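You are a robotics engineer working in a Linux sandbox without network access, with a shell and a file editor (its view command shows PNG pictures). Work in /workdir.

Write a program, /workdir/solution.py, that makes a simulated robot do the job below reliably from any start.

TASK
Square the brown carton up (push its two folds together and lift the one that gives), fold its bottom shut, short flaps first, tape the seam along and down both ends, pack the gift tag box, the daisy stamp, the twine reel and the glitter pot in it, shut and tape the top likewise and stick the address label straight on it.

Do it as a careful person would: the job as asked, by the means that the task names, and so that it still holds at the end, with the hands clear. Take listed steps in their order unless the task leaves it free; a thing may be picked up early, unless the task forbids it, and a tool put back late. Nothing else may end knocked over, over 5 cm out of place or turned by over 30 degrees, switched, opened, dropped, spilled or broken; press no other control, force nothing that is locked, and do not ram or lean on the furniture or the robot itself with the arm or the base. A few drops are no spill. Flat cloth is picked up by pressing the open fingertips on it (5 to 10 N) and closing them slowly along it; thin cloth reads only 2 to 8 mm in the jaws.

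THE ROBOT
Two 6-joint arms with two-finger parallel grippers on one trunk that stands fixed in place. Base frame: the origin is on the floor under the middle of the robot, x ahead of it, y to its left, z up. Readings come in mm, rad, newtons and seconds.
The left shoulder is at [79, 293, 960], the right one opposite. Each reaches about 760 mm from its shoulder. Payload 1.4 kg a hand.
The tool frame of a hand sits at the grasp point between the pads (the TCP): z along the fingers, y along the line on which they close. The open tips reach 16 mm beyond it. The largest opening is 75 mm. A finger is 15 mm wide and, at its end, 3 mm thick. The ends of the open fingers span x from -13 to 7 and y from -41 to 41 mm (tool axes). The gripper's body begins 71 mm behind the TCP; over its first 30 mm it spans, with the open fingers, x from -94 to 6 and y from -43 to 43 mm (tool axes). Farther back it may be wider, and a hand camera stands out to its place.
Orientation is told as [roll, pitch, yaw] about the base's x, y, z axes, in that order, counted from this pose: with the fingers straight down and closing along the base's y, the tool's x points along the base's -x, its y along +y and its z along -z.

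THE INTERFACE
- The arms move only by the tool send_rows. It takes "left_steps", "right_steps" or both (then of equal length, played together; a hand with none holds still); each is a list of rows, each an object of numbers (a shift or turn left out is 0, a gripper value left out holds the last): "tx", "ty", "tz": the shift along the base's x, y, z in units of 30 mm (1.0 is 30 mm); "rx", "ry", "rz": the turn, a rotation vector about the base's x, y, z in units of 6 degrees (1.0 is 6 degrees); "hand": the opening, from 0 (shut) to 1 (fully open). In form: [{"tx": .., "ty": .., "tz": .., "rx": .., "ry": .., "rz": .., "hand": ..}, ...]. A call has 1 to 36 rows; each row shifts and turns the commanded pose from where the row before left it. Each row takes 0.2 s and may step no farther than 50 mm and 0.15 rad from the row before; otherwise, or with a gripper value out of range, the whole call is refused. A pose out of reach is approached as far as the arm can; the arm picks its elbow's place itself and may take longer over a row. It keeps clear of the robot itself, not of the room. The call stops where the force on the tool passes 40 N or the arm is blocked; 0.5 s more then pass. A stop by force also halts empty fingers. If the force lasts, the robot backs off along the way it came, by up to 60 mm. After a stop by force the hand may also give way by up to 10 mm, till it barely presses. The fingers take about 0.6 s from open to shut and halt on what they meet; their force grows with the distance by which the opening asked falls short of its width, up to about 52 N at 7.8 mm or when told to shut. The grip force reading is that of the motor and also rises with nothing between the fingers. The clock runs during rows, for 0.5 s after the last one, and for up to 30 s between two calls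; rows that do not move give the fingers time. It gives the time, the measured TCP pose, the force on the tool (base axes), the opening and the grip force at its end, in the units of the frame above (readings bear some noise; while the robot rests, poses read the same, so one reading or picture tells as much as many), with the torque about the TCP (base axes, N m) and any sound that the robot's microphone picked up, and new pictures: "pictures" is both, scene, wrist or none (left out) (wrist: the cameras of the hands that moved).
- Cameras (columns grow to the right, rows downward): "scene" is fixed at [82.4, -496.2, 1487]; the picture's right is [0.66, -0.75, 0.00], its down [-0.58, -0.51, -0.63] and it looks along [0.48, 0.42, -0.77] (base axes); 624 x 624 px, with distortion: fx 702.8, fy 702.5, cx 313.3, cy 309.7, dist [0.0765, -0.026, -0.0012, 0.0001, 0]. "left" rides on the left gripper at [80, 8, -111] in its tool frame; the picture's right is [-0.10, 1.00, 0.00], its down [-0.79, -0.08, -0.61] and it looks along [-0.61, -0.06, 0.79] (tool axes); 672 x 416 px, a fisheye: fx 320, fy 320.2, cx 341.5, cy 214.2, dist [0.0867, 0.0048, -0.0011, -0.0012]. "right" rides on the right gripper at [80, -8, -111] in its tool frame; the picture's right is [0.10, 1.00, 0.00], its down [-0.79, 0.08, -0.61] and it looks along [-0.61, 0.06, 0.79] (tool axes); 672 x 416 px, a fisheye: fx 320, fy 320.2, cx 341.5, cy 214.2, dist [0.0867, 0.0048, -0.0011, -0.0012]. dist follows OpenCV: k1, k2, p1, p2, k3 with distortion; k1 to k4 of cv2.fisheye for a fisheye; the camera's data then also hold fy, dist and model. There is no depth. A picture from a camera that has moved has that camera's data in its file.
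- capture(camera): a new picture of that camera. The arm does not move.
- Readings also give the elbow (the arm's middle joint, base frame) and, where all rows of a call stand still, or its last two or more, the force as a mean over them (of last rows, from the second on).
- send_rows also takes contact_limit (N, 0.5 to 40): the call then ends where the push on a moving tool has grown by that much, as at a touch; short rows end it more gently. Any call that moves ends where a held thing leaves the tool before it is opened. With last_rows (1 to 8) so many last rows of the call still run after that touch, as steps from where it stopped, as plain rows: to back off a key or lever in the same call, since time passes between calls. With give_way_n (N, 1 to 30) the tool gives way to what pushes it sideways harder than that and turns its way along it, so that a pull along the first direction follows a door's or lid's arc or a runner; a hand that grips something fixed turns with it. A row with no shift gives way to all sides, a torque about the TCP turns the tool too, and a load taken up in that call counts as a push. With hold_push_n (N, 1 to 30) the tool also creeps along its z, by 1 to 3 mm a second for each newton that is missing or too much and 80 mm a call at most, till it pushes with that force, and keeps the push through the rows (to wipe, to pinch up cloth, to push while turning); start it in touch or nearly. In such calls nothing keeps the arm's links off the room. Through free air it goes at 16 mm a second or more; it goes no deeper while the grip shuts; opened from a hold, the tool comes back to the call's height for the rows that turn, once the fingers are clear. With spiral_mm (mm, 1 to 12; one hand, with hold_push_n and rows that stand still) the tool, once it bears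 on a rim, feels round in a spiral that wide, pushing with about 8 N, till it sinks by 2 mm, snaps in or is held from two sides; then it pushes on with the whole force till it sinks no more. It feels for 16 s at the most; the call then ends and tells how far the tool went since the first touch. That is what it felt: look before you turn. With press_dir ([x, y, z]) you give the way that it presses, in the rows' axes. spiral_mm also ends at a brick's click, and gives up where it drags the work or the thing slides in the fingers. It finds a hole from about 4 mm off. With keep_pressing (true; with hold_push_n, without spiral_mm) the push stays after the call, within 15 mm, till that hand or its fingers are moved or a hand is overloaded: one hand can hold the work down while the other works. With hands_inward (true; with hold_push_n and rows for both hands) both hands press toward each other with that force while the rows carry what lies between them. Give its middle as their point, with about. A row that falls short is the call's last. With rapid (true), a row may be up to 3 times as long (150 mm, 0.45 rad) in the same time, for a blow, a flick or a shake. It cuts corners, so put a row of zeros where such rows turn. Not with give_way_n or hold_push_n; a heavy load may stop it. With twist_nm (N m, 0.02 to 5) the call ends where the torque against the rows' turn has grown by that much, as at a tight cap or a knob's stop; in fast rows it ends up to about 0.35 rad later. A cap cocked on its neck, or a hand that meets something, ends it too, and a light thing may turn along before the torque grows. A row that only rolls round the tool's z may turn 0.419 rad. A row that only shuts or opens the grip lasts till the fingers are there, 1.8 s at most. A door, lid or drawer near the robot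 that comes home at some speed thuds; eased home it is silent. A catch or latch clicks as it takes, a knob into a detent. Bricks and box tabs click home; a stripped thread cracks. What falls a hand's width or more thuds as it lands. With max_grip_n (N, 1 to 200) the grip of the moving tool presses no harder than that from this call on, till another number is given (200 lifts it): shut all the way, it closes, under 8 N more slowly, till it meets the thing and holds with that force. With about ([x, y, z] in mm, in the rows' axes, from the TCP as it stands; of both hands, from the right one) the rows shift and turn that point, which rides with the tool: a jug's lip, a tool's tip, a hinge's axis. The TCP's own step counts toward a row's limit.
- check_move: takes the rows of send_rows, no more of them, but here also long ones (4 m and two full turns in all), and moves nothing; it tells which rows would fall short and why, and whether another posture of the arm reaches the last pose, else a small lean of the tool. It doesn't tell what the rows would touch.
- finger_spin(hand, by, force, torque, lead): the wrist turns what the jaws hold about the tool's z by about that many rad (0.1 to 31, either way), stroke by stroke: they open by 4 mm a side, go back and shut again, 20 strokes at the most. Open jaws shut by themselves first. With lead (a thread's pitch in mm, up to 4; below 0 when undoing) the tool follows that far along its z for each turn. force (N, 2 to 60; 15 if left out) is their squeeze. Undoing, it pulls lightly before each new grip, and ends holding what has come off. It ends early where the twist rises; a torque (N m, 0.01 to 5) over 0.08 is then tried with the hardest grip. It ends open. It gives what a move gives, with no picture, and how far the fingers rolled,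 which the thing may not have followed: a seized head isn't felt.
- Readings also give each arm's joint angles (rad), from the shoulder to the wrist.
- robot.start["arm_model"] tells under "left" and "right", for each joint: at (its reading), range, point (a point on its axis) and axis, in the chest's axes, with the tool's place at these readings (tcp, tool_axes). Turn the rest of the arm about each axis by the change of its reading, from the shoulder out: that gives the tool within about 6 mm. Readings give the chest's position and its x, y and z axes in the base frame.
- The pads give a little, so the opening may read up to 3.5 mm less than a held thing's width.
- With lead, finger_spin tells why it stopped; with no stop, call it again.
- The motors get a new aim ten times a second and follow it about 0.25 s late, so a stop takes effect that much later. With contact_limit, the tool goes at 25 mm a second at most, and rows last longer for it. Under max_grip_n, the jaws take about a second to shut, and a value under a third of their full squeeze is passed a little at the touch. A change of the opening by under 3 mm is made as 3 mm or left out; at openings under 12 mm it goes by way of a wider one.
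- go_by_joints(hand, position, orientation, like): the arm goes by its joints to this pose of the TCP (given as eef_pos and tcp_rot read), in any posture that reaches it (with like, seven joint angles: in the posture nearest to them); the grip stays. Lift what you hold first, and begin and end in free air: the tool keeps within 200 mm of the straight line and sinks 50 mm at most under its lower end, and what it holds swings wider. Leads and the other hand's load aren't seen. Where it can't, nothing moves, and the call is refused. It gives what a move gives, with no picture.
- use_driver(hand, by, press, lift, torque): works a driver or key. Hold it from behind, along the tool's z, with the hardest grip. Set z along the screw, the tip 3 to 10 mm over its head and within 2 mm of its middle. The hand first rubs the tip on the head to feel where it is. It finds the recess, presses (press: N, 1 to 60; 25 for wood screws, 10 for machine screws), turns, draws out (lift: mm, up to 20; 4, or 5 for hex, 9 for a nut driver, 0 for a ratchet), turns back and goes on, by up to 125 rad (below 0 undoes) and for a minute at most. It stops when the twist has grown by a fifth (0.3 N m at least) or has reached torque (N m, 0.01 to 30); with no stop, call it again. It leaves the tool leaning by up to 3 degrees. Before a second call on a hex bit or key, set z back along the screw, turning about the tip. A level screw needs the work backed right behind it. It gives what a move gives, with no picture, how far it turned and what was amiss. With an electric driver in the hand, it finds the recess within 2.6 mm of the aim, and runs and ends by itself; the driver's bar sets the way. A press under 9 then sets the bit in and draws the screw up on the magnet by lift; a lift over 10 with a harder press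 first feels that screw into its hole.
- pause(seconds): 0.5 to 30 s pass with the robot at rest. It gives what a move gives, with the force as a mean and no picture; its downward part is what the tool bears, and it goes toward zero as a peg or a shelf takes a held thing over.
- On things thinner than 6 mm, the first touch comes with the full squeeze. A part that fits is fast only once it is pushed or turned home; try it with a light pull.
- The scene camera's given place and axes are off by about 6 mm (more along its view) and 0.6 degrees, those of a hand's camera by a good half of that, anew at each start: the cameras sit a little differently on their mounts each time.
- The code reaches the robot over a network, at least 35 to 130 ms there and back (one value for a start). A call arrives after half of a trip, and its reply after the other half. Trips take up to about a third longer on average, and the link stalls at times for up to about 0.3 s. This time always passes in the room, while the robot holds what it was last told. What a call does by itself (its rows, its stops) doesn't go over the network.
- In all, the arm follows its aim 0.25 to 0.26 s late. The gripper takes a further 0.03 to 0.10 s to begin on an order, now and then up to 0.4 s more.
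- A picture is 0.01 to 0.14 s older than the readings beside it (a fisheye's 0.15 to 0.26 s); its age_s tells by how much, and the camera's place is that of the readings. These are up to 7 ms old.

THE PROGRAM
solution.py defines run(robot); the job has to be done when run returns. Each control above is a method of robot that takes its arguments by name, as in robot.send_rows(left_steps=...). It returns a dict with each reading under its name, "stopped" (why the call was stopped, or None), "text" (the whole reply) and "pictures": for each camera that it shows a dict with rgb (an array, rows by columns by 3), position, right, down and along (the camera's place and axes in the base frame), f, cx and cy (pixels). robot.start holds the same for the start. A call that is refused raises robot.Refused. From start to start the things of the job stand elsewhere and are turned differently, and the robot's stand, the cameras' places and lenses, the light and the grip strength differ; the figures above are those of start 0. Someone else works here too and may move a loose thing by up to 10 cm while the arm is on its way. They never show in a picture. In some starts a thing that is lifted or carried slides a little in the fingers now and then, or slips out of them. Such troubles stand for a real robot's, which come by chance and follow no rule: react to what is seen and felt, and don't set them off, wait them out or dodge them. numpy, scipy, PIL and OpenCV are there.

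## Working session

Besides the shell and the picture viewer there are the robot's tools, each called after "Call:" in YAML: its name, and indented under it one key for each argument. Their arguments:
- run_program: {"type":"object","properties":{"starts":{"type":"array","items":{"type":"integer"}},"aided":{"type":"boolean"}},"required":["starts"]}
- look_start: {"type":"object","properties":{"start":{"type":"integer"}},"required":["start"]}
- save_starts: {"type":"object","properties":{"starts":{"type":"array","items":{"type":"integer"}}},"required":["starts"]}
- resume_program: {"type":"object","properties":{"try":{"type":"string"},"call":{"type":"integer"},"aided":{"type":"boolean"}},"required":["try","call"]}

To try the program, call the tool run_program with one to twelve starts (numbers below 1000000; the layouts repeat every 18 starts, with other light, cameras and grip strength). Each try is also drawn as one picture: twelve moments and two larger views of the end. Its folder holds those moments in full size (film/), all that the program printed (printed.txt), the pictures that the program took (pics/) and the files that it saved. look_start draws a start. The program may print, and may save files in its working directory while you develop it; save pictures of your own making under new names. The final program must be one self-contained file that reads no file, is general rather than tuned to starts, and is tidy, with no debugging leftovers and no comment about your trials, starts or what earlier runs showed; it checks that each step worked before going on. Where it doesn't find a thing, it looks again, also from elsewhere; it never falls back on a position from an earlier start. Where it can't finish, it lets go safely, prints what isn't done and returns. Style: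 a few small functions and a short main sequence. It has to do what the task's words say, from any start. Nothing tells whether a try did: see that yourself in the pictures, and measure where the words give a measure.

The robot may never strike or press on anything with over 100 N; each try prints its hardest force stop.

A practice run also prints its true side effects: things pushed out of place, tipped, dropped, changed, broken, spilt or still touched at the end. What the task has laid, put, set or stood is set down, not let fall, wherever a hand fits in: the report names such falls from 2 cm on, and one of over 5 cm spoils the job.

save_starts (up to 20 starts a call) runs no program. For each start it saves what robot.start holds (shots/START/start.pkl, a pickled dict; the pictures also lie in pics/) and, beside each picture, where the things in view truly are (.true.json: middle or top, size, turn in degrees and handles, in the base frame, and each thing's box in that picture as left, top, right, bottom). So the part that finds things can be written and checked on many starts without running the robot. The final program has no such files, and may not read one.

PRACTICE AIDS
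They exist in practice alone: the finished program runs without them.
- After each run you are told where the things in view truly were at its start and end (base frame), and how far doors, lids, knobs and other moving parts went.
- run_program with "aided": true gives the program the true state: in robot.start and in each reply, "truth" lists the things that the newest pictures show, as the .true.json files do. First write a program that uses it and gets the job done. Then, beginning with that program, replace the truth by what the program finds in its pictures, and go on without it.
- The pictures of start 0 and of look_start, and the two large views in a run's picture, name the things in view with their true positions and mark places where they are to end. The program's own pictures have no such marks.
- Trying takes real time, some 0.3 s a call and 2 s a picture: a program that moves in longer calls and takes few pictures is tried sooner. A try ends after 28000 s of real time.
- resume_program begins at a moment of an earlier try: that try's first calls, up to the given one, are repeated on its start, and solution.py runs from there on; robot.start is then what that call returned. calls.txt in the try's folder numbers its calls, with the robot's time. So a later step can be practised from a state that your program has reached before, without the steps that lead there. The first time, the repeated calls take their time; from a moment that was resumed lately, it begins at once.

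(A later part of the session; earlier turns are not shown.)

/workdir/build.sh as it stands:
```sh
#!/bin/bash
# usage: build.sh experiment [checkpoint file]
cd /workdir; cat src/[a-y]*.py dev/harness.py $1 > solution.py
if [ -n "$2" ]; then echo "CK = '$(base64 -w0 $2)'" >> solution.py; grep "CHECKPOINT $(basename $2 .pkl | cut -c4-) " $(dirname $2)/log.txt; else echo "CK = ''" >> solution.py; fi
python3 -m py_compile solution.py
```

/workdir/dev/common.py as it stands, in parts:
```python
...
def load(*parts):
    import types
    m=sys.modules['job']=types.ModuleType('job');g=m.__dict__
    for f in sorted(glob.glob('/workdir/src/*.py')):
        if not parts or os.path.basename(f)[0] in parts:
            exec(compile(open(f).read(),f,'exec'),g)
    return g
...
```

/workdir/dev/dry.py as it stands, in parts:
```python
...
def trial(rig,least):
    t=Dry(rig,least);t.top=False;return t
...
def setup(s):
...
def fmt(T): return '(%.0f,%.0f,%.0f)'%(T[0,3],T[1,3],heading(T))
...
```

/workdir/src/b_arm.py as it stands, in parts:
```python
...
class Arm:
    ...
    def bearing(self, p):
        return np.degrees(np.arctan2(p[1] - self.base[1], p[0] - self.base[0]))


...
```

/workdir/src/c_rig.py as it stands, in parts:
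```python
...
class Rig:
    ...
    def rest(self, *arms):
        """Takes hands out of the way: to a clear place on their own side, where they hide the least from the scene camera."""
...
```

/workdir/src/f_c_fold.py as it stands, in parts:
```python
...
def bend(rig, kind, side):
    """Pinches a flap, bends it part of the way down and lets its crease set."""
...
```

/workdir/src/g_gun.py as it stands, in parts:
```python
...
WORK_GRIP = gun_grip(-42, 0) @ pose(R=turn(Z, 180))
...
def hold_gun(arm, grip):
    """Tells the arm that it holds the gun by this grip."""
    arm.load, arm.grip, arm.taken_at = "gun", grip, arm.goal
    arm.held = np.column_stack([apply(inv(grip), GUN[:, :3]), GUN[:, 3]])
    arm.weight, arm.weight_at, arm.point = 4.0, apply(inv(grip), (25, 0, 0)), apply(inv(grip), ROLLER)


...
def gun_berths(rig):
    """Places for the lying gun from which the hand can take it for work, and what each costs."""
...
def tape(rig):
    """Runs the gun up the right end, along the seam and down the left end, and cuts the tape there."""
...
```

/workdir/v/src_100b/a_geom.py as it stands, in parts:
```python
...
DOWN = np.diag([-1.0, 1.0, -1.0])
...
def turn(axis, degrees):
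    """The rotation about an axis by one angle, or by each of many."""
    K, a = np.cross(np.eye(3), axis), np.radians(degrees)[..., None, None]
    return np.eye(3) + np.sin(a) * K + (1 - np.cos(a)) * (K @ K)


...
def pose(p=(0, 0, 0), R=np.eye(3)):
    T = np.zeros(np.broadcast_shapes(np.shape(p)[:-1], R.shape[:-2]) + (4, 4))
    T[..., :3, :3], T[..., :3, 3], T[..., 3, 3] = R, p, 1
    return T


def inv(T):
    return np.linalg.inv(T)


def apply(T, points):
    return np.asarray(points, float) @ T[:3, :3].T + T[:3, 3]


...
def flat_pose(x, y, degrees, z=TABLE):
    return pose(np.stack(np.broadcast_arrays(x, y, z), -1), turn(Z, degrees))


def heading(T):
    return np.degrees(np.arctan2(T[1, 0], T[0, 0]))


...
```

```bash
cd /workdir; cat src/g_gun.py src/h_pack.py src/i_label.py
```

```text
# ---------------------------------------------------------------- the tape gun

ROLLER, ROLL = vec(142, -48, 0), vec(37, 12, 0)
GUN = vec(*[[x, -16, 0, 19] for x in range(-140, -20, 25)], *[[37 + 28 * np.cos(a), 12 + 28 * np.sin(a), 0, 32] for a in np.arange(7) * 0.9],
          [100, 0, 0, 27], [120, -30, 14, 14], [120, -30, -14, 14], [142, -48, 14, 13], [142, -48, -14, 13])


def gun_grip(at, lean, slant=0):
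    """The hand's pose on the handle, in the gun's frame: leaning toward the roll, with the camera behind."""
    return pose((at, -16, -6 + lean / 5.5), turn(Z, slant) @ facing(turn(Y, -lean) @ -Z, -X))


WORK_GRIP = gun_grip(-42, 0) @ pose(R=turn(Z, 180))


def gun_on_seam(y, z, degrees):
    """The gun's pose in the carton's frame, with its roller at y, z and its nose pointing at an angle from the seam."""
    nose = turn(X, degrees) @ Y
    R = np.column_stack([nose, np.cross(nose, X), -X])
    return pose(vec(0, y, z) - R @ ROLLER, R)


def hold_gun(arm, grip):
    """Tells the arm that it holds the gun by this grip."""
    arm.load, arm.grip, arm.taken_at = "gun", grip, arm.goal
    arm.held = np.column_stack([apply(inv(grip), GUN[:, :3]), GUN[:, 3]])
    arm.weight, arm.weight_at, arm.point = 4.0, apply(inv(grip), (25, 0, 0)), apply(inv(grip), ROLLER)


def gun_room(rig, guns):
    """How far the gun in these poses stays from other things, and its weight from the table's edge."""
    bodies = (guns[..., None, :, :] @ pose(GUN[:, :3]))[..., :3, 3]
    gaps = distances(bodies, rig.fixtures(*rig.carton.blocks(), but=("table", "gun"))) - GUN[:, 3]
    return np.minimum(gaps.min(-1), (inv(rig.mat) @ guns[..., None, :, :] @ pose(vec(0, 50)[:, None] * X))[..., 0, 3].min(-1) - TABLE_EDGE - 18)


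def down_to_work_grip(rig, places):
    grips = above(rig.right, places @ WORK_GRIP, 0, 6)
    return np.stack([above(rig.right, grips, 60), grips], -3)


def gun_berths(rig):
    """Places for the lying gun from which the hand can take it for work, and what each costs."""
    grid = itertools.product(range(-245, 101, 15), range(-420, -59, 20), range(-132, 133, 12))
    places = rig.mat @ flat_pose(*vec(*grid).T, 29) @ pose(-WORK_GRIP[:3, 3] * (1, 1, 0))
    places = places[rig.right.margin(places @ WORK_GRIP) > -0.3]
    places = places[gun_room(rig, places) > 12]
    ways = down_to_work_grip(rig, places)
    marks = rate(rig.right, ways, rig.fixtures(*rig.carton.blocks(), but=["gun"]), 0.8)
    inward = (inv(rig.mat) @ places[:, None] @ pose(GUN[:, :3]))[..., 1, 3].max(1) + MAT[1] + 30
    costs = np.array([gap(rig.places["gun"], place) @ (0.04, 0.04) for place in places]) + np.maximum(inward, 0) / 10 - np.minimum(marks, 4)
    costs += 60 * np.linalg.norm(ways[:, 1, :2, 2], axis=1)
    order = np.argsort(costs + 999 * (marks < 1.5))[:min(80, (marks >= 1.5).sum())]
    rig.expect(len(order), "there is no place from which the tape gun can be taken")
    return places[order], costs[order] - costs[order[0]]


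def take_gun(rig, way_to):
    """Takes the gun by its handle, on a way that depends on its place. Returns that way.
    A handle that is met aslant is held lightly at first, so that the gun can swing into line."""
    arm = rig.right
    way = reach_for(rig, arm, "gun", way_to, 0.8)
    grip = inv(rig.places["gun"]) @ way[1]
    askew = np.cross(grip[:3, 1], Y * np.sign(grip[1, 1]))
    slant = np.degrees(np.arcsin(abs(askew[2])))
    rig.move({arm: way[1]}, speed=15, within=1.5)
    rig.grip({arm: 0}, rows=7, max_grip_n=6 if slant > 5 else 200)
    note("gun width", arm.width, slant)
    rig.expect(19 < arm.width < 26 + slant, "the fingers missed the tape gun's handle")
    rig.homes.setdefault("gun", rig.places.pop("gun"))
    hold_gun(arm, pose(grip[:3, 3], Rotation.from_rotvec(np.arcsin(askew)).as_matrix() @ grip[:3, :3]))
    return way


def swing_gun(rig, places, costs):
    """Takes the lying gun with the camera behind it, and slides it to the best of these places, or else to one on the way there."""
    arm, shares = rig.right, vec(0, 0, 0, 0.33, 0.67, 1, 1, 1)
    options = vec(*itertools.product((-70, -95, -120), (0, 15, 30, 45), [0]), *itertools.product((-138, -149), (45, 55), (0, -18, -36)))
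    grips = np.array([gun_grip(at, lean, slant * (shares == 0)) @ pose(-(10 + lean) * vec(1, 0, 0, 0, 0, 0, 0, 0.7)[:, None] * Z) for at, lean, slant in options])
    places = np.concatenate([places, rig.mat @ flat_pose(-190, vec(-250, -310, -250, -310), vec(-30, -30, -10, -10), 29)])
    costs = np.r_[costs, np.full(4, 40)]

    def way_to(start):
        guns = np.array([slide(start, place, shares) for place in places])
        paths = pose(vec(45, 0, 8, 8, 8, 8, 0, 40)[:, None] * Z) @ guns[:, None] @ grips
        tight = 5 * np.maximum(8 - gun_room(rig, guns[:, 3:6]).min(1), 0)
        return rig.choose(arm, paths.reshape(-1, 8, 4, 4), rig.carton.blocks(), 0.8, ((costs + tight)[:, None] - options @ (0.1, 0, 0.2)).ravel(), ["gun"])

    way = take_gun(rig, way_to)
    rig.go({arm: way[2:4]}, speed=10)
    rig.go({arm: way[4:-1]}, speed=10, max_grip_n=200)
    rig.move({arm: way[-2]}, speed=6, within=8)
    set_free(rig, arm, 0.8, way[-1])
    rig.rest(arm)
    seek(rig, "gun")


def plan_work_grip(rig, place):
    return best(rig.right, down_to_work_grip(rig, place[None]), rig.fixtures(*rig.carton.blocks(), but=["gun"]), 0.8)


def lift_gun(rig):
    take_gun(rig, lambda place: rig.adopt(rig.right, *plan_work_grip(rig, place)))
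    rig.move({rig.right: above(rig.right, rig.right.goal, 30)}, speed=10)


def back_wall(rig):
    """Sets the left hand's open fingertips against the left end."""
    arm, carton = rig.left, rig.carton
    leans, yaws, sides = vec(*itertools.product(range(35, 96, 5), (0, -8, 8), (1, -1))).T
    axes = carton.T[:3, :3] @ turn(X, -leans) @ turn(Y, yaws) @ turn(Z, 90 - 90 * sides) @ facing(-Z, Y)
    paths = touch(apply(carton.T, [(0, HALF[1] + out, TOP - 22) for out in (25, 1)]), carton.T[:3, 1], axes[:, None])[0]
    plan = rig.choose(arm, paths, carton.blocks() + arm_blocks(rig.right), 1, np.abs(leans - 80) / 4 + np.abs(yaws) / 2)
    rig.grip({arm: 1})
    approach(rig, {arm: plan}, 3)
    rig.move({arm: plan[1]}, speed=10, within=2)


def hold_seam(rig):
    """Closes both long flaps with the left hand's fingers, drawing them together toward the seam."""
    arm, carton = rig.left, rig.carton
    lean, y = vec(*itertools.product(range(10, 61, 5), (50, 75))).T
    axes = carton.T[:3, :3] @ turn(X, -lean) @ facing(-Z, Y)
    paths = touch(apply(carton.T, y[:, None, None] * Y + (TOP + vec(72, 35, 15, 0))[:, None] * Z), Z, axes[:, None])[0]
    shut = carton.moved()
    shut.folds.update({(kind, side, 1): 90 for kind, side in PANELS})
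    plan = rig.choose(arm, paths, shut.blocks() + arm_blocks(rig.right), 1, weakness(arm, paths[:, -1], 14) + y / 25)
    rig.travel(arm, plan[0], within=2)
    for T, press, opening in zip([*plan[1:], plan[-1]], (2, 5, 7, 11), (1, 0.7, 0.4, 0.3)):
        arm.opening = opening
        rig.work({arm: [(T, -press * Z)]}, most=3)
    carton.folds = shut.folds


def steady(rig, stops, press):
    """Presses the left hand's fingertips on the taped top, clear of the gun's further way."""
    guns = rig.carton.T @ np.array([gun_on_seam(*stop[:3]) for stop in stops[::2]])
    things = [part for T in guns for part in blocks_of("gun", T) + arm_blocks(rig.right, T @ rig.right.grip, 0.3)]
    press_top(rig, rig.left, vec(*[(x, y, x / 9) for x in (0, 20, 40, 60) for y in (-60, -30, 0, 30, 60)]), press, things)


def roll(rig, stops, backing=0.0, press=0.0, speed=6):
    """Takes the roller through stops (y, z, the nose's angle, push along y, push along z). The left hand may back the carton and press on it."""
    (left, right), carton = rig.arms, rig.carton
    pushes = vec(*[(0, *stop[3:]) for stop in stops]) @ carton.T[:3, :3].T
    paths = {right: list(zip(rig.choose(right, carton.T @ np.array([[gun_on_seam(*stop[:3]) for stop in stops]]) @ right.grip, [], 0.3), pushes))}
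    if backing:
        paths[left] = [(left.goal, -backing * push * (1, 1, 0) - press * Z) for push in pushes]
    rig.work(paths, speed, within=4, most=3, helper=left)
    gunlog(rig)


def tape(rig):
    """Runs the gun up the right end, along the seam and down the left end, and cuts the tape there."""
    (left, right), carton = rig.arms, rig.carton
    end, top, low = HALF[1] + 12, TOP + 11, TOP - 48
    rig.travel(right, carton.T @ gun_on_seam(-end - 45, low, 268) @ right.grip, speed=25)
    back_wall(rig)
    rig.move({right: carton.T @ gun_on_seam(-end - 10, low, 268) @ right.grip}, speed=10, within=2)
    roll(rig, [(-end, low, 268, 0, 0), (-end, low, 268, 7, 0), (-end, TOP - 16, 264, 7, 0), (-end, TOP - 14, 264, 0, 0)], 1)
    snap(rig, "wall")
    rig.move({left: pose(25 * carton.T[:3, 1]) @ left.goal}, speed=15)
    glance(rig)
    hold_seam(rig)
    roll(rig, [(-end - 2, TOP + 5, 260, 0, 0), (-end + 8, top + 3, 258, 0, 0), (-98, top, 256, 0, -3), (-95, top, 256, 0, -11)])
    snap(rig, "corner")
    lift_off(rig, left)
    roll(rig, [(y, top, 243 - y / 8, 0.5, -11) for y in (-55, -10, 35, 80)], speed=10)
    snap(rig, "along")
    glance(rig)
    stops = [(80, top, 233, 0, -11), (96, top, 230, 0.5, -9), (104, top, 229, 0.5, -2), (end + 3, top - 3, 228, 0.5, 0), (end + 4, TOP - 14, 226, 0, -0.5),
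             (end, TOP - 16, 225, -6, 0), (end, low, 224, -6, -0.5), (end, low, 240, -5, 0), (end, low, 255, -3, 0), (end + 30, low + 10, 255, 0, 0)]
    steady(rig, stops, 25)
    roll(rig, stops[1:5])
    roll(rig, stops[5:7], 0.5, 25)
    snap(rig, "down")
    rig.sounds = ""
    roll(rig, stops[7:9], 0.5, 25)
    note("sounds", rig.sounds)
    roll(rig, stops[9:], 0.5, 25)
    snap(rig, "cut")
    lift_off(rig, left)


# ---------------------------------------------------------------- the goods

# Name: width, height, whether it is round, and its place on the carton's floor.
GOODS = {"gift tag box": (45, 28, False, (41, 26)), "daisy stamp": (36, 25, False, (-17, 34)),
         "twine reel": (44, 34, True, (-16, -35)), "glitter pot": (40, 34, True, (40, -37))}
PAD, FLOOR = vec(-3, 0, 7), -45.5


def item_grip(name, lean):
    """The hand's pose on a thing, in the thing's frame, leaning so that the camera rises."""
    R = turn(Y, lean) @ DOWN
    return pose((GOODS[name][1] - 8) * Z - R @ PAD, R)


def wide_open(name):
    return (GOODS[name][0] + 24) / 75


def plan_stowing(rig, arm, name):
    """How to lean the hand on a thing, and its way down into the carton, which is hardly longer than the hand."""
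    carton, (width, _, _, (x, y)) = rig.carton, GOODS[name]
    options = vec(*itertools.product(range(5, 31, 5), (90, -90), (-10, -5, 0, 5, 10), range(-12, 21, 4), (3, 7)))
    lean, side, yaw, tilt, drop = options.T[..., None]
    shares, heights = vec(0, 0.4, 1, 1, 1), vec(160, 110, 70, 35, 0) + drop + width / 2 * np.abs(np.sin(np.radians(tilt)))
    places = pose(vec(0, y, FLOOR) + x * shares[:, None] * X + heights[..., None] * Z, turn(Y, -tilt * shares - 8 * (1 - shares)) @ turn(Z, side + yaw))
    paths = carton.T @ places @ item_grip(name, lean)
    inside = [part for other, T in rig.packed.items() for part in blocks_of(other, carton.T @ T)]
    marks = rate(arm, paths, rig.fixtures(*carton.blocks(), *inside), (width + 4) / 75, touching=False)
    k = np.argmax(np.where(marks > 0, marks - drop[:, 0] / 12, marks - 9))
    note("stow", name, options[k])
    return lean[k, 0], rig.adopt(arm, 0, marks[k] + 1, paths[k])


def grips_on(name, place, lean):
    """All ways down to a grip on a thing that stands in this place."""
    grips = place @ pose(R=turn(Z, np.arange(0, 360, 15 if GOODS[name][2] else 180))) @ item_grip(name, np.reshape(lean, (-1, 1)))
    return pose(vec(50, 0)[:, None] * Z) @ grips.reshape(-1, 1, 4, 4)


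def plan_pick(rig, arm, name, place, lean):
    return best(arm, grips_on(name, place, lean), rig.fixtures(*rig.carton.blocks(), but=[name]), wide_open(name))


def pick(rig, arm, name, lean):
    way = reach_for(rig, arm, name, lambda place: rig.adopt(arm, *plan_pick(rig, arm, name, place, lean)), wide_open(name))
    rig.move({arm: way[1]}, speed=12, within=1.5)
    rig.grip({arm: 0}, rows=7, max_grip_n=20)
    note("width", name, arm.width)
    rig.expect(abs(arm.width + 1 - GOODS[name][0]) < 4, f"the fingers missed the {name}")
    arm.load, arm.grip, arm.taken_at, arm.held = name, inv(rig.places.pop(name)) @ way[1], way[1], vec([*PAD[:2], 14, 30])
    rig.move({arm: way[0]}, speed=12)


def carry(rig, arm, way):
    """Takes the thing in a hand to the start of a way, and down it."""
    rig.travel(arm, way[0], speed=30, within=2)
    for T in way[1:]:
        rig.move({arm: T}, speed=10, within=2)
    rig.expect(abs(arm.width + 1 - GOODS[arm.load][0]) < 4, f"the {arm.load} has slipped")


def pass_on(rig, arm, name, lean):
    """The other hand sets a thing down on the mat where this one can take it with this lean."""
    giver, leans = rig.other(arm), vec(-30, -15, 0, 15)
    room = rig.fixtures(*rig.carton.blocks(), but=[name])
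    spots = np.array([rig.mat @ flat_pose(x, y, yaw, 0) for x in range(-165, 61, 25) for y in range(-10, 191, 25) for yaw in range(0, 360, 30)])
    spots = spots[distances(spots[:, :3, 3] + 15 * Z, rig.fixtures(*rig.carton.blocks(), but=[name, "table"])) > 55]
    takes = rate(arm, np.array([grips_on(name, spot, lean)[0] for spot in spots]), room, wide_open(name))
    takes = takes.reshape(-1, 2, 6).max(1).repeat(2, 0).ravel()
    lays = pose(vec(50, 2)[:, None] * Z) @ (spots @ item_grip(name, leans[:, None]))[:, :, None]
    firsts = vec(*[plan_pick(rig, giver, name, rig.places[name], each)[1] for each in leans])
    marks = np.minimum(np.minimum(rate(giver, lays.reshape(-1, 2, 4, 4), room, wide_open(name)).reshape(len(leans), -1), takes), firsts[:, None])
    i, j = np.unravel_index(marks.argmax(), marks.shape)
    way = rig.adopt(giver, 0, marks[i, j], lays[i, j])
    rig.rest(arm)
    pick(rig, giver, name, leans[i])
    carry(rig, giver, way)
    set_free(rig, giver, wide_open(name), way[0])


def pack(rig, arm, name):
    lean, way = plan_stowing(rig, arm, name)
    if plan_pick(rig, arm, name, rig.places[name], lean)[1] < 0.5:
        pass_on(rig, arm, name, lean)
    rig.rest(rig.other(arm))
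    pick(rig, arm, name, lean)
    carry(rig, arm, way)
    snap(rig, "down")
    arm.unload()
    rig.grip({arm: (GOODS[name][0] + 7) / 75}, max_grip_n=200)
    rig.packed[name] = pose((*GOODS[name][3], FLOOR), turn(Z, 90))
    rig.go({arm: way[-2::-1]}, speed=12)


# ---------------------------------------------------------------- the label

LABEL, PINCHED = vec(57, 38), 13
LABEL_PLACE = pose((31, 0, TOP), turn(Z, -90))


def label_ways(frames, tips, dips):
    """Paths of the fingertips through points of a label's frames, jaws above and below it, and what each costs."""
    options = vec(*itertools.product(dips, (0, -15, 15), (1, -1)))
    axes = np.array([turn(Y, dip) @ turn(Z, yaw) @ facing(X, side * Y) for dip, yaw, side in options])
    return frames @ tip_at(tips, axes[:, None]), options[:, 0] / 6 + np.abs(options[:, 1]) / 8


def plan_label(rig):
    """The left hand's way to peel the label off its feeder, and its way to lay it on the far half of the top, far end first."""
    arm, end = rig.left, (PINCHED - LABEL[0]) * X
    things = rig.fixtures(*rig.carton.blocks(), but=["label"])
    arc = LABEL[0] * X + turn(Y, vec(50, 50, 35, 20, 10, 3, 3)) @ (end - (LABEL[0] - 2) * X) + vec([0, 0, 20], *[[0, 0, 0]] * 5, [-45, 0, 12])
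    takes = label_ways(rig.places["feeder"], end + vec([-35, 0, 0], [0, 0, 0], [-5, 0, 35], [-15, 0, 90]), range(10, 56, 5))
    lays = label_ways(rig.carton.T @ LABEL_PLACE, arc, range(25, 66, 5))
    pairs = [[best(arm, paths[k::6], things, opening, costs[k::6]) for (paths, costs), opening in ((takes, 0.35), (lays, 0.1))] for k in range(6)]
    return [rig.adopt(arm, *plan) for plan in max(pairs, key=lambda pair: pair[0][0] + pair[1][0])]


def lay_label(rig):
    left = rig.left
    rig.grip({left: 0.35})
    for _ in range(3):
        place = rig.places["label"] = rig.places["feeder"]
        take, lay = plan_label(rig)
        rig.travel(left, take[0], within=1.5)
        if not find(rig, "feeder") or within(place, rig.places["feeder"], 5, 4):
            break
    snap(rig, "label", left)
    rig.move({left: take[1]}, speed=8, within=1.5)
    rig.grip({left: 0}, rows=6)
    note("label width", left.width)
    del rig.places["label"]
    rig.go({left: take[2:]}, speed=6)
    left.held = vec([0, 0, 50, 40], [0, 0, 90, 45])
    rig.travel(left, lay[0], speed=25, within=2)
    left.unload()
    snap(rig, "over")
    rig.go({left: lay[1:-1]}, speed=6)
    press_top(rig, rig.right, vec([LABEL_PLACE[0, 3], -10, 0]), 8, arm_blocks(left))
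    rig.grip({left: 0.12})
    rig.move({left: lay[-1]}, speed=5)
    for arm in rig.arms:
        lift_off(rig, arm)


def smooth_down(rig, place):
    """Presses the fingertips on the label all over, place by place."""
    spots = vec(*[(x * (1 if y else -1), y, 0) for y in (-26, 0, 26) for x in np.linspace(48, -48, 7)])
    axes = ORIENTATIONS[touch(Z, Z, ORIENTATIONS)[1] > 0.3]
    paths = touch(apply(place, spots), Z, axes[:, None])[0]
    arm, plan = rig.either({arm: best(arm, paths, rig.around(arm), 0, 8 * axes[:, 2, 2]) for arm in rig.arms})
    rig.grip({arm: 0})
    rig.travel(arm, pose(12 * Z) @ plan[0], within=2)
    rig.go({arm: [goal for T in plan for goal in (pose(9 * Z) @ T, pose(9 * Z) @ T, T, *[(T, -9 * Z)] * 3, T, pose(9 * Z) @ T)]}, speed=20)
    lift_off(rig, arm)
```

```bash
cd /workdir; cat src/f_b_see.py src/e_cal.py; cat dev/dry.py; cat /tmp/dryA /tmp/dryB
```

```text
# ---------------------------------------------------------------- seeing the carton

def hidden(eye, points, blocks):
    """Whether the line from the eye to each point passes through a block."""
    found = np.zeros(len(points), bool)
    for T, half in blocks:
        start = apply(T, eye)
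        ends = (np.stack([-half, half])[:, None] - start) / (apply(T, points) - start + 1e-9)
        found |= ends.min(0).max(1) < np.minimum(ends.max(0).min(1), 1)
    return found


def outline(view, blocks):
    """Points on the visible rims of blocks: each one's block, its place in that block, the way out of it, and whether only the room lies beyond."""
    eye, marks = view.T[:3, 3], []
    for k, (T, half) in enumerate(blocks):
        for axis, signs in itertools.product(np.nonzero(half > 10)[0], ((1, 1), (1, -1), (-1, 1), (-1, -1))):
            corner = np.insert(signs, axis, 0)
            if (corner * apply(T, eye) > half).sum() == 1:
                for local in corner * half + np.arange(4 - half[axis], half[axis] - 3, 7)[:, None] * np.eye(3)[axis]:
                    out = unit(np.cross(T[axis, :3], apply(inv(T), local) - eye))
                    marks.append((k, local, out * np.sign(out @ (corner @ T[:3, :3]))))
    owners, places, outs = map(np.array, zip(*marks))
    points = on_blocks(blocks, owners, places)
    seen = ~hidden(eye, points + 0.3 * outs + 3 * unit(eye - points), blocks)
    return owners[seen], places[seen], outs[seen], ~hidden(eye, 2 * (points + 2.5 * outs) - eye, blocks)[seen]


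def on_blocks(blocks, owners, places):
    frames = inv(np.array([T for T, _ in blocks], float))[owners]
    return np.einsum("nij,nj->ni", frames[:, :3, :3], places) + frames[:, :3, 3]


def varied(carton, x):
    """The carton shifted by x[0:2], turned by x[2], sheared by x[3] and with its upper flaps bent by x[4:8]."""
    middle = carton.T[:3, 3]
    slant = (turn(Z, carton.shear + x[3]) - turn(Z, carton.shear)) @ X * (HALF[0] - BOARD / 2)
    other = carton.moved(pose(middle + (*x[:2], 0), turn(Z, x[2])) @ pose(-middle) @ carton.T @ pose(slant), carton.shear + x[3])
    for (kind, side), more in zip(PANELS, x[4:]):
        other.folds[kind, side, 1] += more
    return other


def search_carton(view, carton, reach, turns, shear):
    """The carton with this shear, at that place nearby where its outline lies on edges and parts brown from the rest best."""
    kind = cv2.blur((2 * tan(view) - 1) * view.clear, (3, 3))
    tones = tones_of(view)
    edges = cv2.blur(np.minimum(np.linalg.norm(cv2.morphologyEx(tones, cv2.MORPH_GRADIENT, np.ones((3, 3))), axis=2) / 0.3, 1), (5, 5)) * view.clear
    shifts = vec(*itertools.product(*[np.arange(-reach, reach + 1, max(reach / 22, 6))] * 2, [0]))
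    options = []
    for turned in turns:
        blocks = varied(carton, (0, 0, turned, shear - carton.shear)).blocks()
        owners, places, outs, outer = outline(view, blocks)
        points, outs = on_blocks(blocks, owners, places)[outer][::2] + shifts[:, None], outs[outer][::2]
        scores = (view.sample(kind, points - 5 * outs) - view.sample(kind, points + 5 * outs) + view.sample(edges, points)).mean(1)
        scores -= np.linalg.norm(shifts, axis=1) / 1000 + abs(turned) / 300
        options.append((scores.max(), (*shifts[scores.argmax(), :2], turned, shear - carton.shear)))
    return varied(carton, max(options)[1])


def find_edges(view, tones, carton, reach):
    """For the points of the outline that no arm hides: their blocks, places, ways out, the strongest edge near each, its weight, and which are outer ones."""
    blocks = carton.blocks()
    owners, places, outs, outer = outline(view, blocks)
    points, across = on_blocks(blocks, owners, places), np.arange(-reach - 1.5, reach + 1.6, 0.5)
    along = unit(np.cross(outs, points - view.T[:3, 3]))[:, None, None] * vec(-3, -1, 1, 3)[:, None]
    patch = points[:, None, None] + outs[:, None, None] * across[:, None, None] + along
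    colours = view.sample(tones, patch).mean(2)
    steps = np.linalg.norm(colours[:, 6:] - colours[:, :-6], axis=2)
    top = (steps * (1 - 0.5 * (across[3:-3] / reach) ** 2)).argmax(1)
    weights = np.clip(steps[np.arange(len(top)), top] / 0.3, 0, 1) * (top > 0) * (top < steps.shape[1] - 1)
    seen = view.sample(view.clear, patch).min((1, 2)) > 0.5
    return [part[seen] for part in (owners, places, outs, points + across[3:-3][top, None] * outs, weights, outer)]


def tones_of(view):
    """Brightness and two colour differences, in which an edge counts the same in light and in shade."""
    r, g, b = np.log(cv2.split(cv2.GaussianBlur(view.rgb.astype(np.float32), (0, 0), 0.7) + 12))
    return np.dstack([0.2 * (r + g + b), r - g, (r + g) / 2 - b])


def fit_carton(view, carton):
    """Fits the carton to the edges in a picture. Returns it, and how much of its outline was found and how much was missed."""
    x, tones = np.zeros(8), tones_of(view)
    spread = vec(20, 20, 10, 4 if carton.stands() else 0.01 + 0.5 * (carton.shear > -80), *[6 if carton.folds[kind, side, 1] < 70 else 0.01 for kind, side in PANELS])
    for reach in (9, 7, 5, 3, 3):
        owners, places, outs, found, weights, outer = find_edges(view, tones, varied(carton, x), reach)

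        def misses(x):
            return np.r_[weights * (0.6 + 0.4 * outer) * ((on_blocks(varied(carton, x).blocks(), owners, places) - found) * outs).sum(1), 2 * x / spread]

        fit = least_squares(misses, x, lambda x: np.column_stack([misses(x + 0.2 * e) for e in np.eye(8)]) / 0.2 - misses(x)[:, None] / 0.2,
                            loss="soft_l1", f_scale=0.7, x_scale=spread, max_nfev=6)
        x = fit.x
    good = (np.abs(fit.fun[:-8]) < 1.5 * weights) & (weights > 0.25)
    return varied(carton, x), good[outer].sum(), (~good)[outer].sum()


def flap_angle(view, carton, kind, side):
    """The angle of an upper flap at which the carton's edges show best."""
    tones, options = tones_of(view), []
    for angle in range(-12, 136 if kind == "short" else int(carton.folds[kind, side, 1]) + 3, 3):
        trial = carton.moved()
        trial.folds[kind, side, 1] = angle
        options.append(((find_edges(view, tones, trial, 2.5)[4] - 0.3).sum() - abs(angle - carton.folds[kind, side, 1]) / 15, angle))
    return max(options)[1]


def sight_carton(view, carton, shears=None, others=(), widths=2):
    """The carton as a picture shows it, sought first where it was and then ever farther, also as one of the others. None, if it does not show well."""
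    fits, guesses = [], [(carton, shear) for shear in shears or [carton.shear]]
    guesses += [(other, shear) for other in others for shear in (UNSQUARED if other.shear < -20 else [other.shear])]
    for reach, turns, doubt in ((18, (-6, 0, 6), 0), (114, range(-36, 37, 6), 25), (220, range(-72, 73, 9), 35))[:widths]:
        fits += [(*fit_carton(view, search_carton(view, guess, reach, turns, shear)), doubt, guess) for guess, shear in guesses if doubt or guess is carton]
        fitted, found, missed, _, guess = max(fits, key=lambda fit: fit[1] - fit[2] - fit[3] - 2 * abs(fit[0].shear - fit[4].shear))
        note("  fit", reach, [(round(f[0].shear), *f[1:3]) for f in fits])
        if found > 50 + 4 * missed:
            break
    return guess.moved(fitted.T, fitted.shear) if found > 45 + 1.4 * missed else None


def locate(rig, flaps=(), shears=None):
    """Measures where the carton is, and how these flaps stand. If an arm is in the way, the free hands go aside first."""
    if rig.robot is None:
        return
    for aside in (False, True):
        rig.rest(*[arm for arm in rig.arms if aside and arm.taken_at is None])
        view = rig.look()
        seen = sight_carton(view, rig.carton, shears, rig.or_else, 2 + aside)
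        if seen and (aside or view.sample(view.clear, apply(seen.T, HALF * vec(*itertools.product((-1, 0, 1), repeat=3)))[None]).mean() > 0.6 + 0.2 * bool(flaps)):
            break
    rig.expect(seen, "the carton is not to be seen as it should stand")
    rig.or_else = []
    for kind, side in flaps:
        seen.folds[kind, side, 1] = flap_angle(view, seen, kind, side)
    located(rig, view, seen)
    vars(rig.carton).update(vars(seen))


def glance(rig):
    """Measures the carton without moving an arm, if enough of it shows."""
    view = rig.robot and rig.look()
    seen = view and sight_carton(view, rig.carton)
    if seen:
        located(rig, view, seen)
        vars(rig.carton).update(vars(seen))


def approach(rig, plans, within_mm=2):
    """Takes hands to the first poses of their plans, and makes sure that the carton has not been moved meanwhile."""
    for arm, plan in plans.items():
        rig.travel(arm, plan[0], within=within_mm)
    seen = rig.robot and sight_carton(rig.look(), rig.carton)
    note("approach", seen and gap(seen.T, rig.carton.T))
    rig.expect(not seen or within(seen.T, rig.carton.T, 12, 6), "the carton was moved")


def survey_poses(rig, arm, mount):
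    """Hand poses of varied posture from which the camera sees the bare part of the mat."""
    poses = []
    for tilt, swing, roll, height in ((5, 0, 0, 270), (10, 25, 55, 250), (25, -10, 85, 300), (0, -25, 30, 230),
                                      (30, 0, -10, 330), (5, -25, -55, 250), (20, 15, -85, 290), (0, 25, -30, 230)):
        options = []
        for more in range(0, 50, 5):
            for spot in ((60, 0), (60, 100), (60, -100), (0, 0), (0, 130), (0, -130), (-80, 130), (-80, -130)):
                target = apply(rig.mat, (*spot, 0))
                R = turn(Z, arm.bearing(target)) @ turn(Y, -tilt - more) @ turn(X, swing) @ turn(Z, roll) @ DOWN
                look = R @ mount[:3, :3] @ unit(vec(0, -0.3, 1))
                T = pose(target + look * height / max(-look[2], 0.5) * -1 - R @ mount[:3, 3], R)
                if arm.margin(T) > 0.12 and T[2, 3] > TABLE + 110 and apply(inv(rig.mat), T[:3, 3])[0] < 60 and T[0, 3] > 220:
                    options.append((more + np.hypot(spot[0] - 60, spot[1]) / 8, T))
        if options:
            poses.append(min(options, key=lambda option: option[0])[1])
    return poses


def fit_errors(arm, shots, level_mm):
    """Fits the arm's errors to the places of its camera, which are sure to so many mm in the level. Returns the shots that agree."""
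    def misses(x):
        pairs = [(view.T, arm.camera(view, reading, x * SPREAD)) for view, reading in shots]
        return np.reshape([np.r_[(B - A)[:3, 3] / (level_mm, level_mm, 0.6), rotvec((inv(A) @ B)[:3, :3]) / 0.002] for A, B in pairs], (-1, 6))

    x = np.zeros(len(SPREAD))
    for loss in ("soft_l1", "linear"):
        x = least_squares(lambda x: np.r_[misses(x).ravel(), x], x, loss=loss, max_nfev=25).x
        shots = [shot for shot, miss in zip(shots, misses(x)) if np.linalg.norm(miss) < 7]
    arm.errors = x * SPREAD
    return shots


def fit_arm(arm, shots, mat, chart):
    """Fits the arm's errors to its pictures of the mat, whose cells are told apart by all of them together. Returns how many agree."""
    shots = fit_errors(arm, [(view, reading) for view, reading in shots if lock_hand_view(view, mat)], 30)
    if not shots:
        return 0
    offs = vec(*[(view.T - arm.camera(view, reading))[:3, 3] @ mat[:3, :2] for view, reading in shots])
    common = np.angle(np.exp(2j * np.pi * offs / GRID).sum(0)) * GRID / (2 * np.pi)
    for (view, _), cells in zip(shots, np.round((common - offs) / GRID)):
        view.T = pose(mat[:3, :2] @ cells * GRID) @ view.T
    scores = sum(outline_scores(view, mat, chart) for view, _ in shots)
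    note("cells", CELLS[scores.argmax()], np.sort(scores)[-3:] - scores.max())
    for view, _ in shots:
        view.T = pose(mat[:3, :2] @ CELLS[scores.argmax()]) @ view.T
    return len(fit_errors(arm, shots, 0.6))


def calibrate(rig):
    """Measures the scene camera and both arms against the mat."""
    rig.park(*rig.arms)
    rig.gains = 1
    scene = rig.look()
    rig.gains = balance([scene])
    scene.tint(rig.gains)
    rig.mat = find_mat(scene)
    rig.expect(rig.mat is not None, "the cutting mat was not found")
    rig.scene_camera = scene.T
    chart = mat_map(scene, rig.mat)
    for arm in rig.arms:
        arm.gains = 1
        mount = inv(arm.reading) @ rig.look(arm).told
        shots = []
        for T in survey_poses(rig, arm, mount):
            rig.follow({arm: [T]}, speed=45)
            arm.accept()
            shots.append((rig.look(arm), arm.reading))
        arm.gains = balance([view for view, _ in shots])
        for view, _ in shots:
            view.tint(arm.gains)
        agree = fit_arm(arm, shots, rig.mat, chart)
        note(arm.side, len(shots), agree, np.degrees(arm.errors[:6]), arm.errors[6:9], arm.errors[12:15])
        rig.expect(agree >= 4, f"the {arm.side} arm could not be measured against the mat")
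        rig.park(arm)
"""Kinematic rehearsal of the job's steps in all layouts."""
from common import *
import time,traceback
g=load();globals().update({k:v for k,v in g.items() if k[:2]!='__'})
LAY=pickle.load(open('/workdir/dev/layouts.pkl','rb'))
def true_layout(s):
    d=dict(LAY[s]);t=truth(s)
    mat=d['mat']
    off=vec(-10,-2,0)
    def P(n,z,dy=90):
        return flat_pose(*(vec(*t[n]['centre'])+off)[:2],heading(mat)+wrap(t[n]['yaw']+dy-heading(mat),180),z)
    if 'address label' in t: d['label']=P('address label',815)
    else: d['label']=mat@pose((80,310,75))
    if 'picking tray' in t: d['tray']=P('picking tray',740)
    else: d['tray']=mat@pose((-100,320,0))
    return d
LOG=[];VERB=[False]
class Dry(Rehearsal):
    def adopt(s,arm,merit,mark,path):
        if s.top: LOG.append('%s%.0f'%(arm.side[0],mark)+'!'*int(mark<0))
        if VERB[0]: print('     ','' if s.top else '   (trial)',sys._getframe(1).f_code.co_name,sys._getframe(2).f_code.co_name,arm.side,'%.1f %.1f'%(merit,mark))
        return path if s.top else Rehearsal.adopt(s,arm,merit,mark,path)
    def expect(s,fact,words):
        if not fact and 'no place' in words: raise Trouble(words)
    def travel(s,arm,goal,things=(),**k):
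        try: Rehearsal.travel(s,arm,goal,things)
        except Trouble:
            if VERB[0]: print('      NOWAY',arm.side,sys._getframe(1).f_code.co_name,sys._getframe(2).f_code.co_name)
            if not s.top: raise
            LOG.append('NOWAY'+arm.side[0]+'!');arm.goal=goal
def trial(rig,least):
    t=Dry(rig,least);t.top=False;return t
def note(*a):
    if a[0]=='rehearsed': LOG.append('<%s:%s>'%(a[2][0] if a[2] else '',a[3]))
    if a[0]=='strength' and sys._getframe(1).f_locals['rig'].top: LOG.append('S%d/%d,%.2f,%.2f'%a[1:])
g['note']=note;g['Rehearsal']=trial
for n in ('snap','brief','gunlog','located','noted'): g[n]=lambda *a,**k:None
def setup(s):
    d=true_layout(s)
    rig=Dry.__new__(Dry);rig.robot=None;rig.top=True;rig.worst=99;rig.least=-2.5
    rig.left,rig.right=rig.arms=Arm('left'),Arm('right');rig.mat=mat=d['mat'];rig.scene_camera=pose(start(s)['pictures']['scene']['position']);rig.or_else=[];rig.packed={};rig.sounds=''
    for a in rig.arms: a.goal=a.aim=a.reading=pose((270,-a.sign*300,1010),turn(Y,-15)@DOWN);a.q=a.wanted=a.joints(a.goal)[0];a.width=40;a.force=np.zeros(3)
    rig.places={"table":mat,"room":mat,"trunk":np.eye(4),"leaflet":d['leaflet']@pose(-10*X,turn(Y,42)),"gun":d['gun'],"feeder":d['label'],"label":d['label'],"tray":d['tray']}
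    rig.places.update({n:d['tray']@pose((x,y,4),turn(Z,90)) for n,(x,y) in zip(GOODS,((42,38),(-42,-42),(-42,42),(42,-47)))})
    rig.homes={};rig.carton=lying(flat_pose(*d['flat'][:2,3],heading(d['flat'])),FLAT)
    rig.rest(*rig.arms)
    return rig
Arm.accept=lambda s:None
def fmt(T): return '(%.0f,%.0f,%.0f)'%(T[0,3],T[1,3],heading(T))
def main(job):
    ss=[int(x) for x in sys.argv[1].split(',')] if len(sys.argv)>1 and sys.argv[1]!='all' else range(18)
    VERB[0]=len(sys.argv)>2 and sys.argv[2]=='v'
    def one(s):
        LOG.clear();rig=setup(s);t=time.time()
        try: job(rig,s)
        except Trouble as e: LOG.append('TROUBLE '+str(e))
        print(s,' '.join(LOG),'cpu%.0f'%(time.time()-t),flush=True)
    ss=list(ss)
    if len(ss)>1 and os.fork()==0:
        for s in ss[1::2]: one(s)
        os._exit(0)
    for s in (ss[::2] if len(ss)>1 else ss): one(s)
    if len(ss)>1: os.wait()
```

```bash
sleep 240; cat /tmp/dryA /tmp/dryB
```

```text
0 |2erect <0:0.2> r6 l0 S21/26,-0.26,-0.17 r1  |3stand <0:4.8> l5  |4square_up <0:4.7> l5 r6 (401,-89,12) |5fold_shorts <0:0.6> r1 r9 l3 r1 l11 r3  |6fold_longs <0:1.2> l11 r9 l7 l1 l6 r7 (451,-119,52) |7tape_end r4 l5 r10 l6 r11 r10 l5 r9 r8 r9 r10 (451,-119,52) |8turn_over <0:2.8> r3 l4 l3  |9pack_goods <6:1.0> r10 r10 r4 l6 l6 r7 r3 l6 l6 r7 r1 l8 l8 r8 r1 l8 l8 r8 (421,-219,1)t42 |10fold_shorts <0:3.2> r10 r10 l3 l12 r3 (401,-89,12) |11fold_longs <1:2.1> l11 l5 l4 l6 r7 (481,-139,48) |12tape_end r4 l5 r9 l6 r11 r9 l5 r8 r2 r7 r8 (481,-139,48) |13stick_label l8 l5 r8 r7  |14return_gun r9  cpu88
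2 |2erect <0:0.2> r2 l0 S24/28,-0.15,-0.17 r2  |3stand <0:3.2> r3  |4square_up <0:4.8> l5 r6 (397,-83,12) |5fold_shorts <0:0.6> r1 r9 l3 r1 l12 r3  |6fold_longs <0:3.8> l11 r9 l7 l4 l6 r7 (457,-123,51) |7tape_end r4 l5 r10 l6 r11 r10 l5 r9 r8 r9 r10 (457,-123,51) |8turn_over <0:2.9> r3 l5 l5  |9pack_goods <5:1.0> r10 r10 r4 l7 l7 r7 r3 l6 l6 r8 r1 l8 l8 r9 r1 l8 l8 r8 (427,-193,4)t35 |10fold_shorts <0:3.3> r10 r10 l3 l12 r4 (397,-83,13) |11fold_longs <0:-1.1> l11 r5 l-1! l6 r7 (457,-123,51)t40 |12tape_end r4 l6 r9 l7 r11 r8 l4 r7 r1 r6 r7 (457,-123,51) |13stick_label l7 l5 r8 r7  |14return_gun r9  cpu109
3 |2erect <1:0.2> r7 <0:0.2> r6 l0 S24/24,-0.28,-0.17 r1  |3stand <0:4.0> r4  |4square_up <0:4.7> l5 r6 (403,-85,12) |5fold_shorts <0:0.6> r1 r9 l3 r1 l11 r3  |6fold_longs <0:2.3> l11 r9 l7 l2 l6 r7 (453,-115,52) |7tape_end r4 l5 r10 l6 r11 r10 l5 r9 r8 r9 r10 (453,-115,52) |8turn_over <0:2.9> r3 l4 l3  |9pack_goods <6:1.0> r10 r10 r4 l5 l5 r7 r3 l6 l6 r7 r1 l8 l8 r9 r1 l8 l8 r9 (423,-215,1)t37 |10fold_shorts <0:3.2> r10 r10 l3 l12 r4 (403,-85,12) |11fold_longs <1:1.6> l11 l5 l4 l6 r7 (473,-145,48) |12tape_end r4 l6 r9 l6 r11 r8 l5 r8 r2 r6 r7 (473,-145,48) |13stick_label l8 l5 r8 r7  |14return_gun r9  cpu82
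9 |2erect <1:0.2> r8 <0:0.2> r6 l0 S22/24,-0.14,-0.17 r1  |3stand <0:2.4> r2  |4square_up <0:4.8> l5 r6 (404,-84,12) |5fold_shorts <0:0.6> r1 r9 l3 r1 l11 r3  |6fold_longs <0:3.3> l11 r9 l7 l3 l6 r7 (454,-124,51) |7tape_end r4 l5 r10 l6 r11 r10 l5 r9 r8 r9 r10 (454,-124,51) |8turn_over <0:2.9> r3 l4 l4  |9pack_goods <7:1.0> r10 r10 r4 l7 l7 r8 r3 l6 l6 r8 r1 l8 l8 r9 r1 r2 (424,-214,1)t38 |10fold_shorts <0:3.2> r10 r10 l3 l12 r4 (404,-84,12) |11fold_longs <1:2.0> l11 r4 l2 l6 r7 (474,-94,53) |12tape_end r4 l6 r9 l6 r11 r9 l5 r8 r3 r7 r8 (474,-94,53) |13stick_label l8 l5 r8 r7  |14return_gun r9  cpu86
```

```bash
cd /workdir/dev; cat t84.py; cat /tmp/dryA /tmp/dryB | cut -c1-900 | grep -v "^[0239] "
```

```text
from dry import *
s=int(sys.argv[1])
rig=setup(s); vars(rig).update(pickle.load(open(f'/tmp/dry_{s}_6.pkl','rb')))
M=inv(rig.mat); c=rig.carton; z=c.T[2,3]-TABLE
sp=spots(rig, (455, -120), lambda place: rig.right.bearing(place) + 27, z, count=24,rightmost=-30)
for T in sp[:int(sys.argv[2])]:
    t=trial(rig,-2.5); out=[]
    try:
        for f in (lambda r:shift(r,T),ready_gun,fold_both_longs,run_tape):
            t.worst=99; f(t); out.append('%.1f'%t.worst+(fmt(M@t.places['gun'])*(f is ready_gun)))
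    except Trouble as e: out.append('%s %.0f '%(e,t.worst)+'/'.join(x.name for x in traceback.extract_tb(e.__traceback__)[1:]))
    print(fmt(M@T),' | '.join(out),flush=True)
```

```bash
cd /workdir/dev; cat > t85.py <<'EOF'
from dry import *
s=int(sys.argv[1])
rig=setup(s); vars(rig).update(pickle.load(open(f'/tmp/dry_{s}_6.pkl','rb')))
M=inv(rig.mat); c=rig.carton; z=c.T[2,3]
rig.rest(*rig.arms)
def mark(t,f):
    t.worst=99
    try: f(t); return '%5.1f'%t.worst
    except Trouble as e: return '%5.0f@%s'%(t.worst,[x.name for x in traceback.extract_tb(e.__traceback__)][2][:9])
def taping(t):
    t.places.pop('gun'); t.right.goal=pose(t.right.base,turn(Z,t.right.bearing(t.carton.T[:3,3])-35))@pose((330,0,-40),DOWN); hold_gun(t.right,WORK_GRIP); tape(t)
for x in (-160,-130,-100):
  for y in range(-60,161,30):
    p=apply(rig.mat,(x,y,0))
    for more in (5,17,29,41):
        T=flat_pose(p[0],p[1],rig.right.bearing(p)+more,z)
        def fresh(longs=None):
            t=trial(rig,-2.5); t.carton.T=T
            if longs: t.carton.folds['long',1,1]=t.carton.folds['long',-1,1]=longs
            return t
        t0=time.time()
        a=mark(fresh(),lambda t:bend(t,'long',1)); b=mark(fresh(),lambda t:bend(t,'long',-1))
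        pr=mark(fresh(32),press_long); tp=mark(fresh(52),taping)
        try: n=len(gun_berths(fresh())[0])
        except Trouble: n=0
        print(x,y,more,'matyaw %.0f'%heading(M@T),'base',fmt(T),'| bend',a,b,'| press',pr,'| tape',tp,'| berths',n,'t%.0f'%(time.time()-t0),flush=True)
EOF
OMP_NUM_THREADS=1 timeout 40 python3 t85.py 5; cat /tmp/dryA /tmp/dryB | cut -c1-900 | grep -v "^[0239] "
```

```text
-160 -60 5 matyaw 0 base (517,81,45) | bend   6.6   6.3 | press  -105@sweep | tape   -19@tape | berths 0 t4
-160 -60 17 matyaw 12 base (517,81,57) | bend   6.1   6.0 | press   -43@sweep | tape   3.0 | berths 0 t4
-160 -60 29 matyaw 24 base (517,81,69) | bend   5.9   5.9 | press   5.1 | tape   2.5 | berths 0 t4
-160 -60 41 matyaw 36 base (517,81,81) | bend   6.2   6.6 | press   6.6 | tape   -64@tape | berths 0 t1
-160 -30 5 matyaw 3 base (496,102,48) | bend   5.7   5.4 | press  -135@sweep | tape   -12@tape | berths 0 t4
-160 -30 17 matyaw 15 base (496,102,60) | bend   4.8   4.7 | press   -41@sweep | tape   4.3 | berths 0 t4
-160 -30 29 matyaw 27 base (496,102,72) | bend   4.8   4.7 | press   6.4 | tape   3.0 | berths 0 t4
-160 -30 41 matyaw 39 base (496,102,84) | bend   5.4   5.8 | press   6.7 | tape   -63@tape | berths 0 t2
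-160 0 5 matyaw 6 base (475,123,51) | bend   3.8   3.3 | press  -119@sweep | tape    -8@tape | berths 0 t3
-160 0 17 matyaw 18 base (475,123,63) | bend   2.9   3.1 | press   -56@sweep | tape   2.3 | berths 0 t4
-160 0 29 matyaw 30 base (475,123,75) | bend   3.3   2.8 | press   6.4 | tape   4.2 | berths 0 t4
8 |2erect <1:0.2> r6 l0 S19/21,-0.14,-0.17 r-0!  |3stand <0:2.1> r2  |4square_up <0:3.3> l3 r6 (402,-125,8) |5fold_shorts <0:0.6> r1 r9 l3 r1 l11 r3  |6fold_longs <0:3.4> l11 r9 l7 l3 l6 r7 (452,-135,50) |7tape_end r4 l6 r10 l6 r11 r10 l5 r9 r8 r9 r10 (452,-135,50) |8turn_over <0:0.8> r3 l4 l1  |9pack_goods <7:1.0> r10 r4 l5 l5 r6 r3 l6 l6 r6 r1 r3 r1 r5 (422,-215,1)t36 |10fold_shorts <0:2.8> r10 r10 l3 l11 r3 (422,-115,7) |11fold_longs <1:2.7> l11 l6 l4 l4 r7 (492,-135,48) |12tape_end r4 l6 r9 l6 r11 r9 l5 r8 r3 r7 r8 (492,-135,48) |13stick_label l8 l5 r8 r7  |14return_gun r9  cpu88
```

```bash
cd /workdir; echo "STOP=99" > dev/x.py; ./build.sh dev/x.py; rm -rf v/src_101; cp -r src v/src_101; cd dev; (OMP_NUM_THREADS=1 nice -n 19 python3 t85.py 5 > /tmp/t85_5 2>&1; OMP_NUM_THREADS=1 nice -n 19 python3 t85.py 13 > /tmp/t85_13 2>&1) > /dev/null 2>&1 &
sleep 2
```

```text
(no output)
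```

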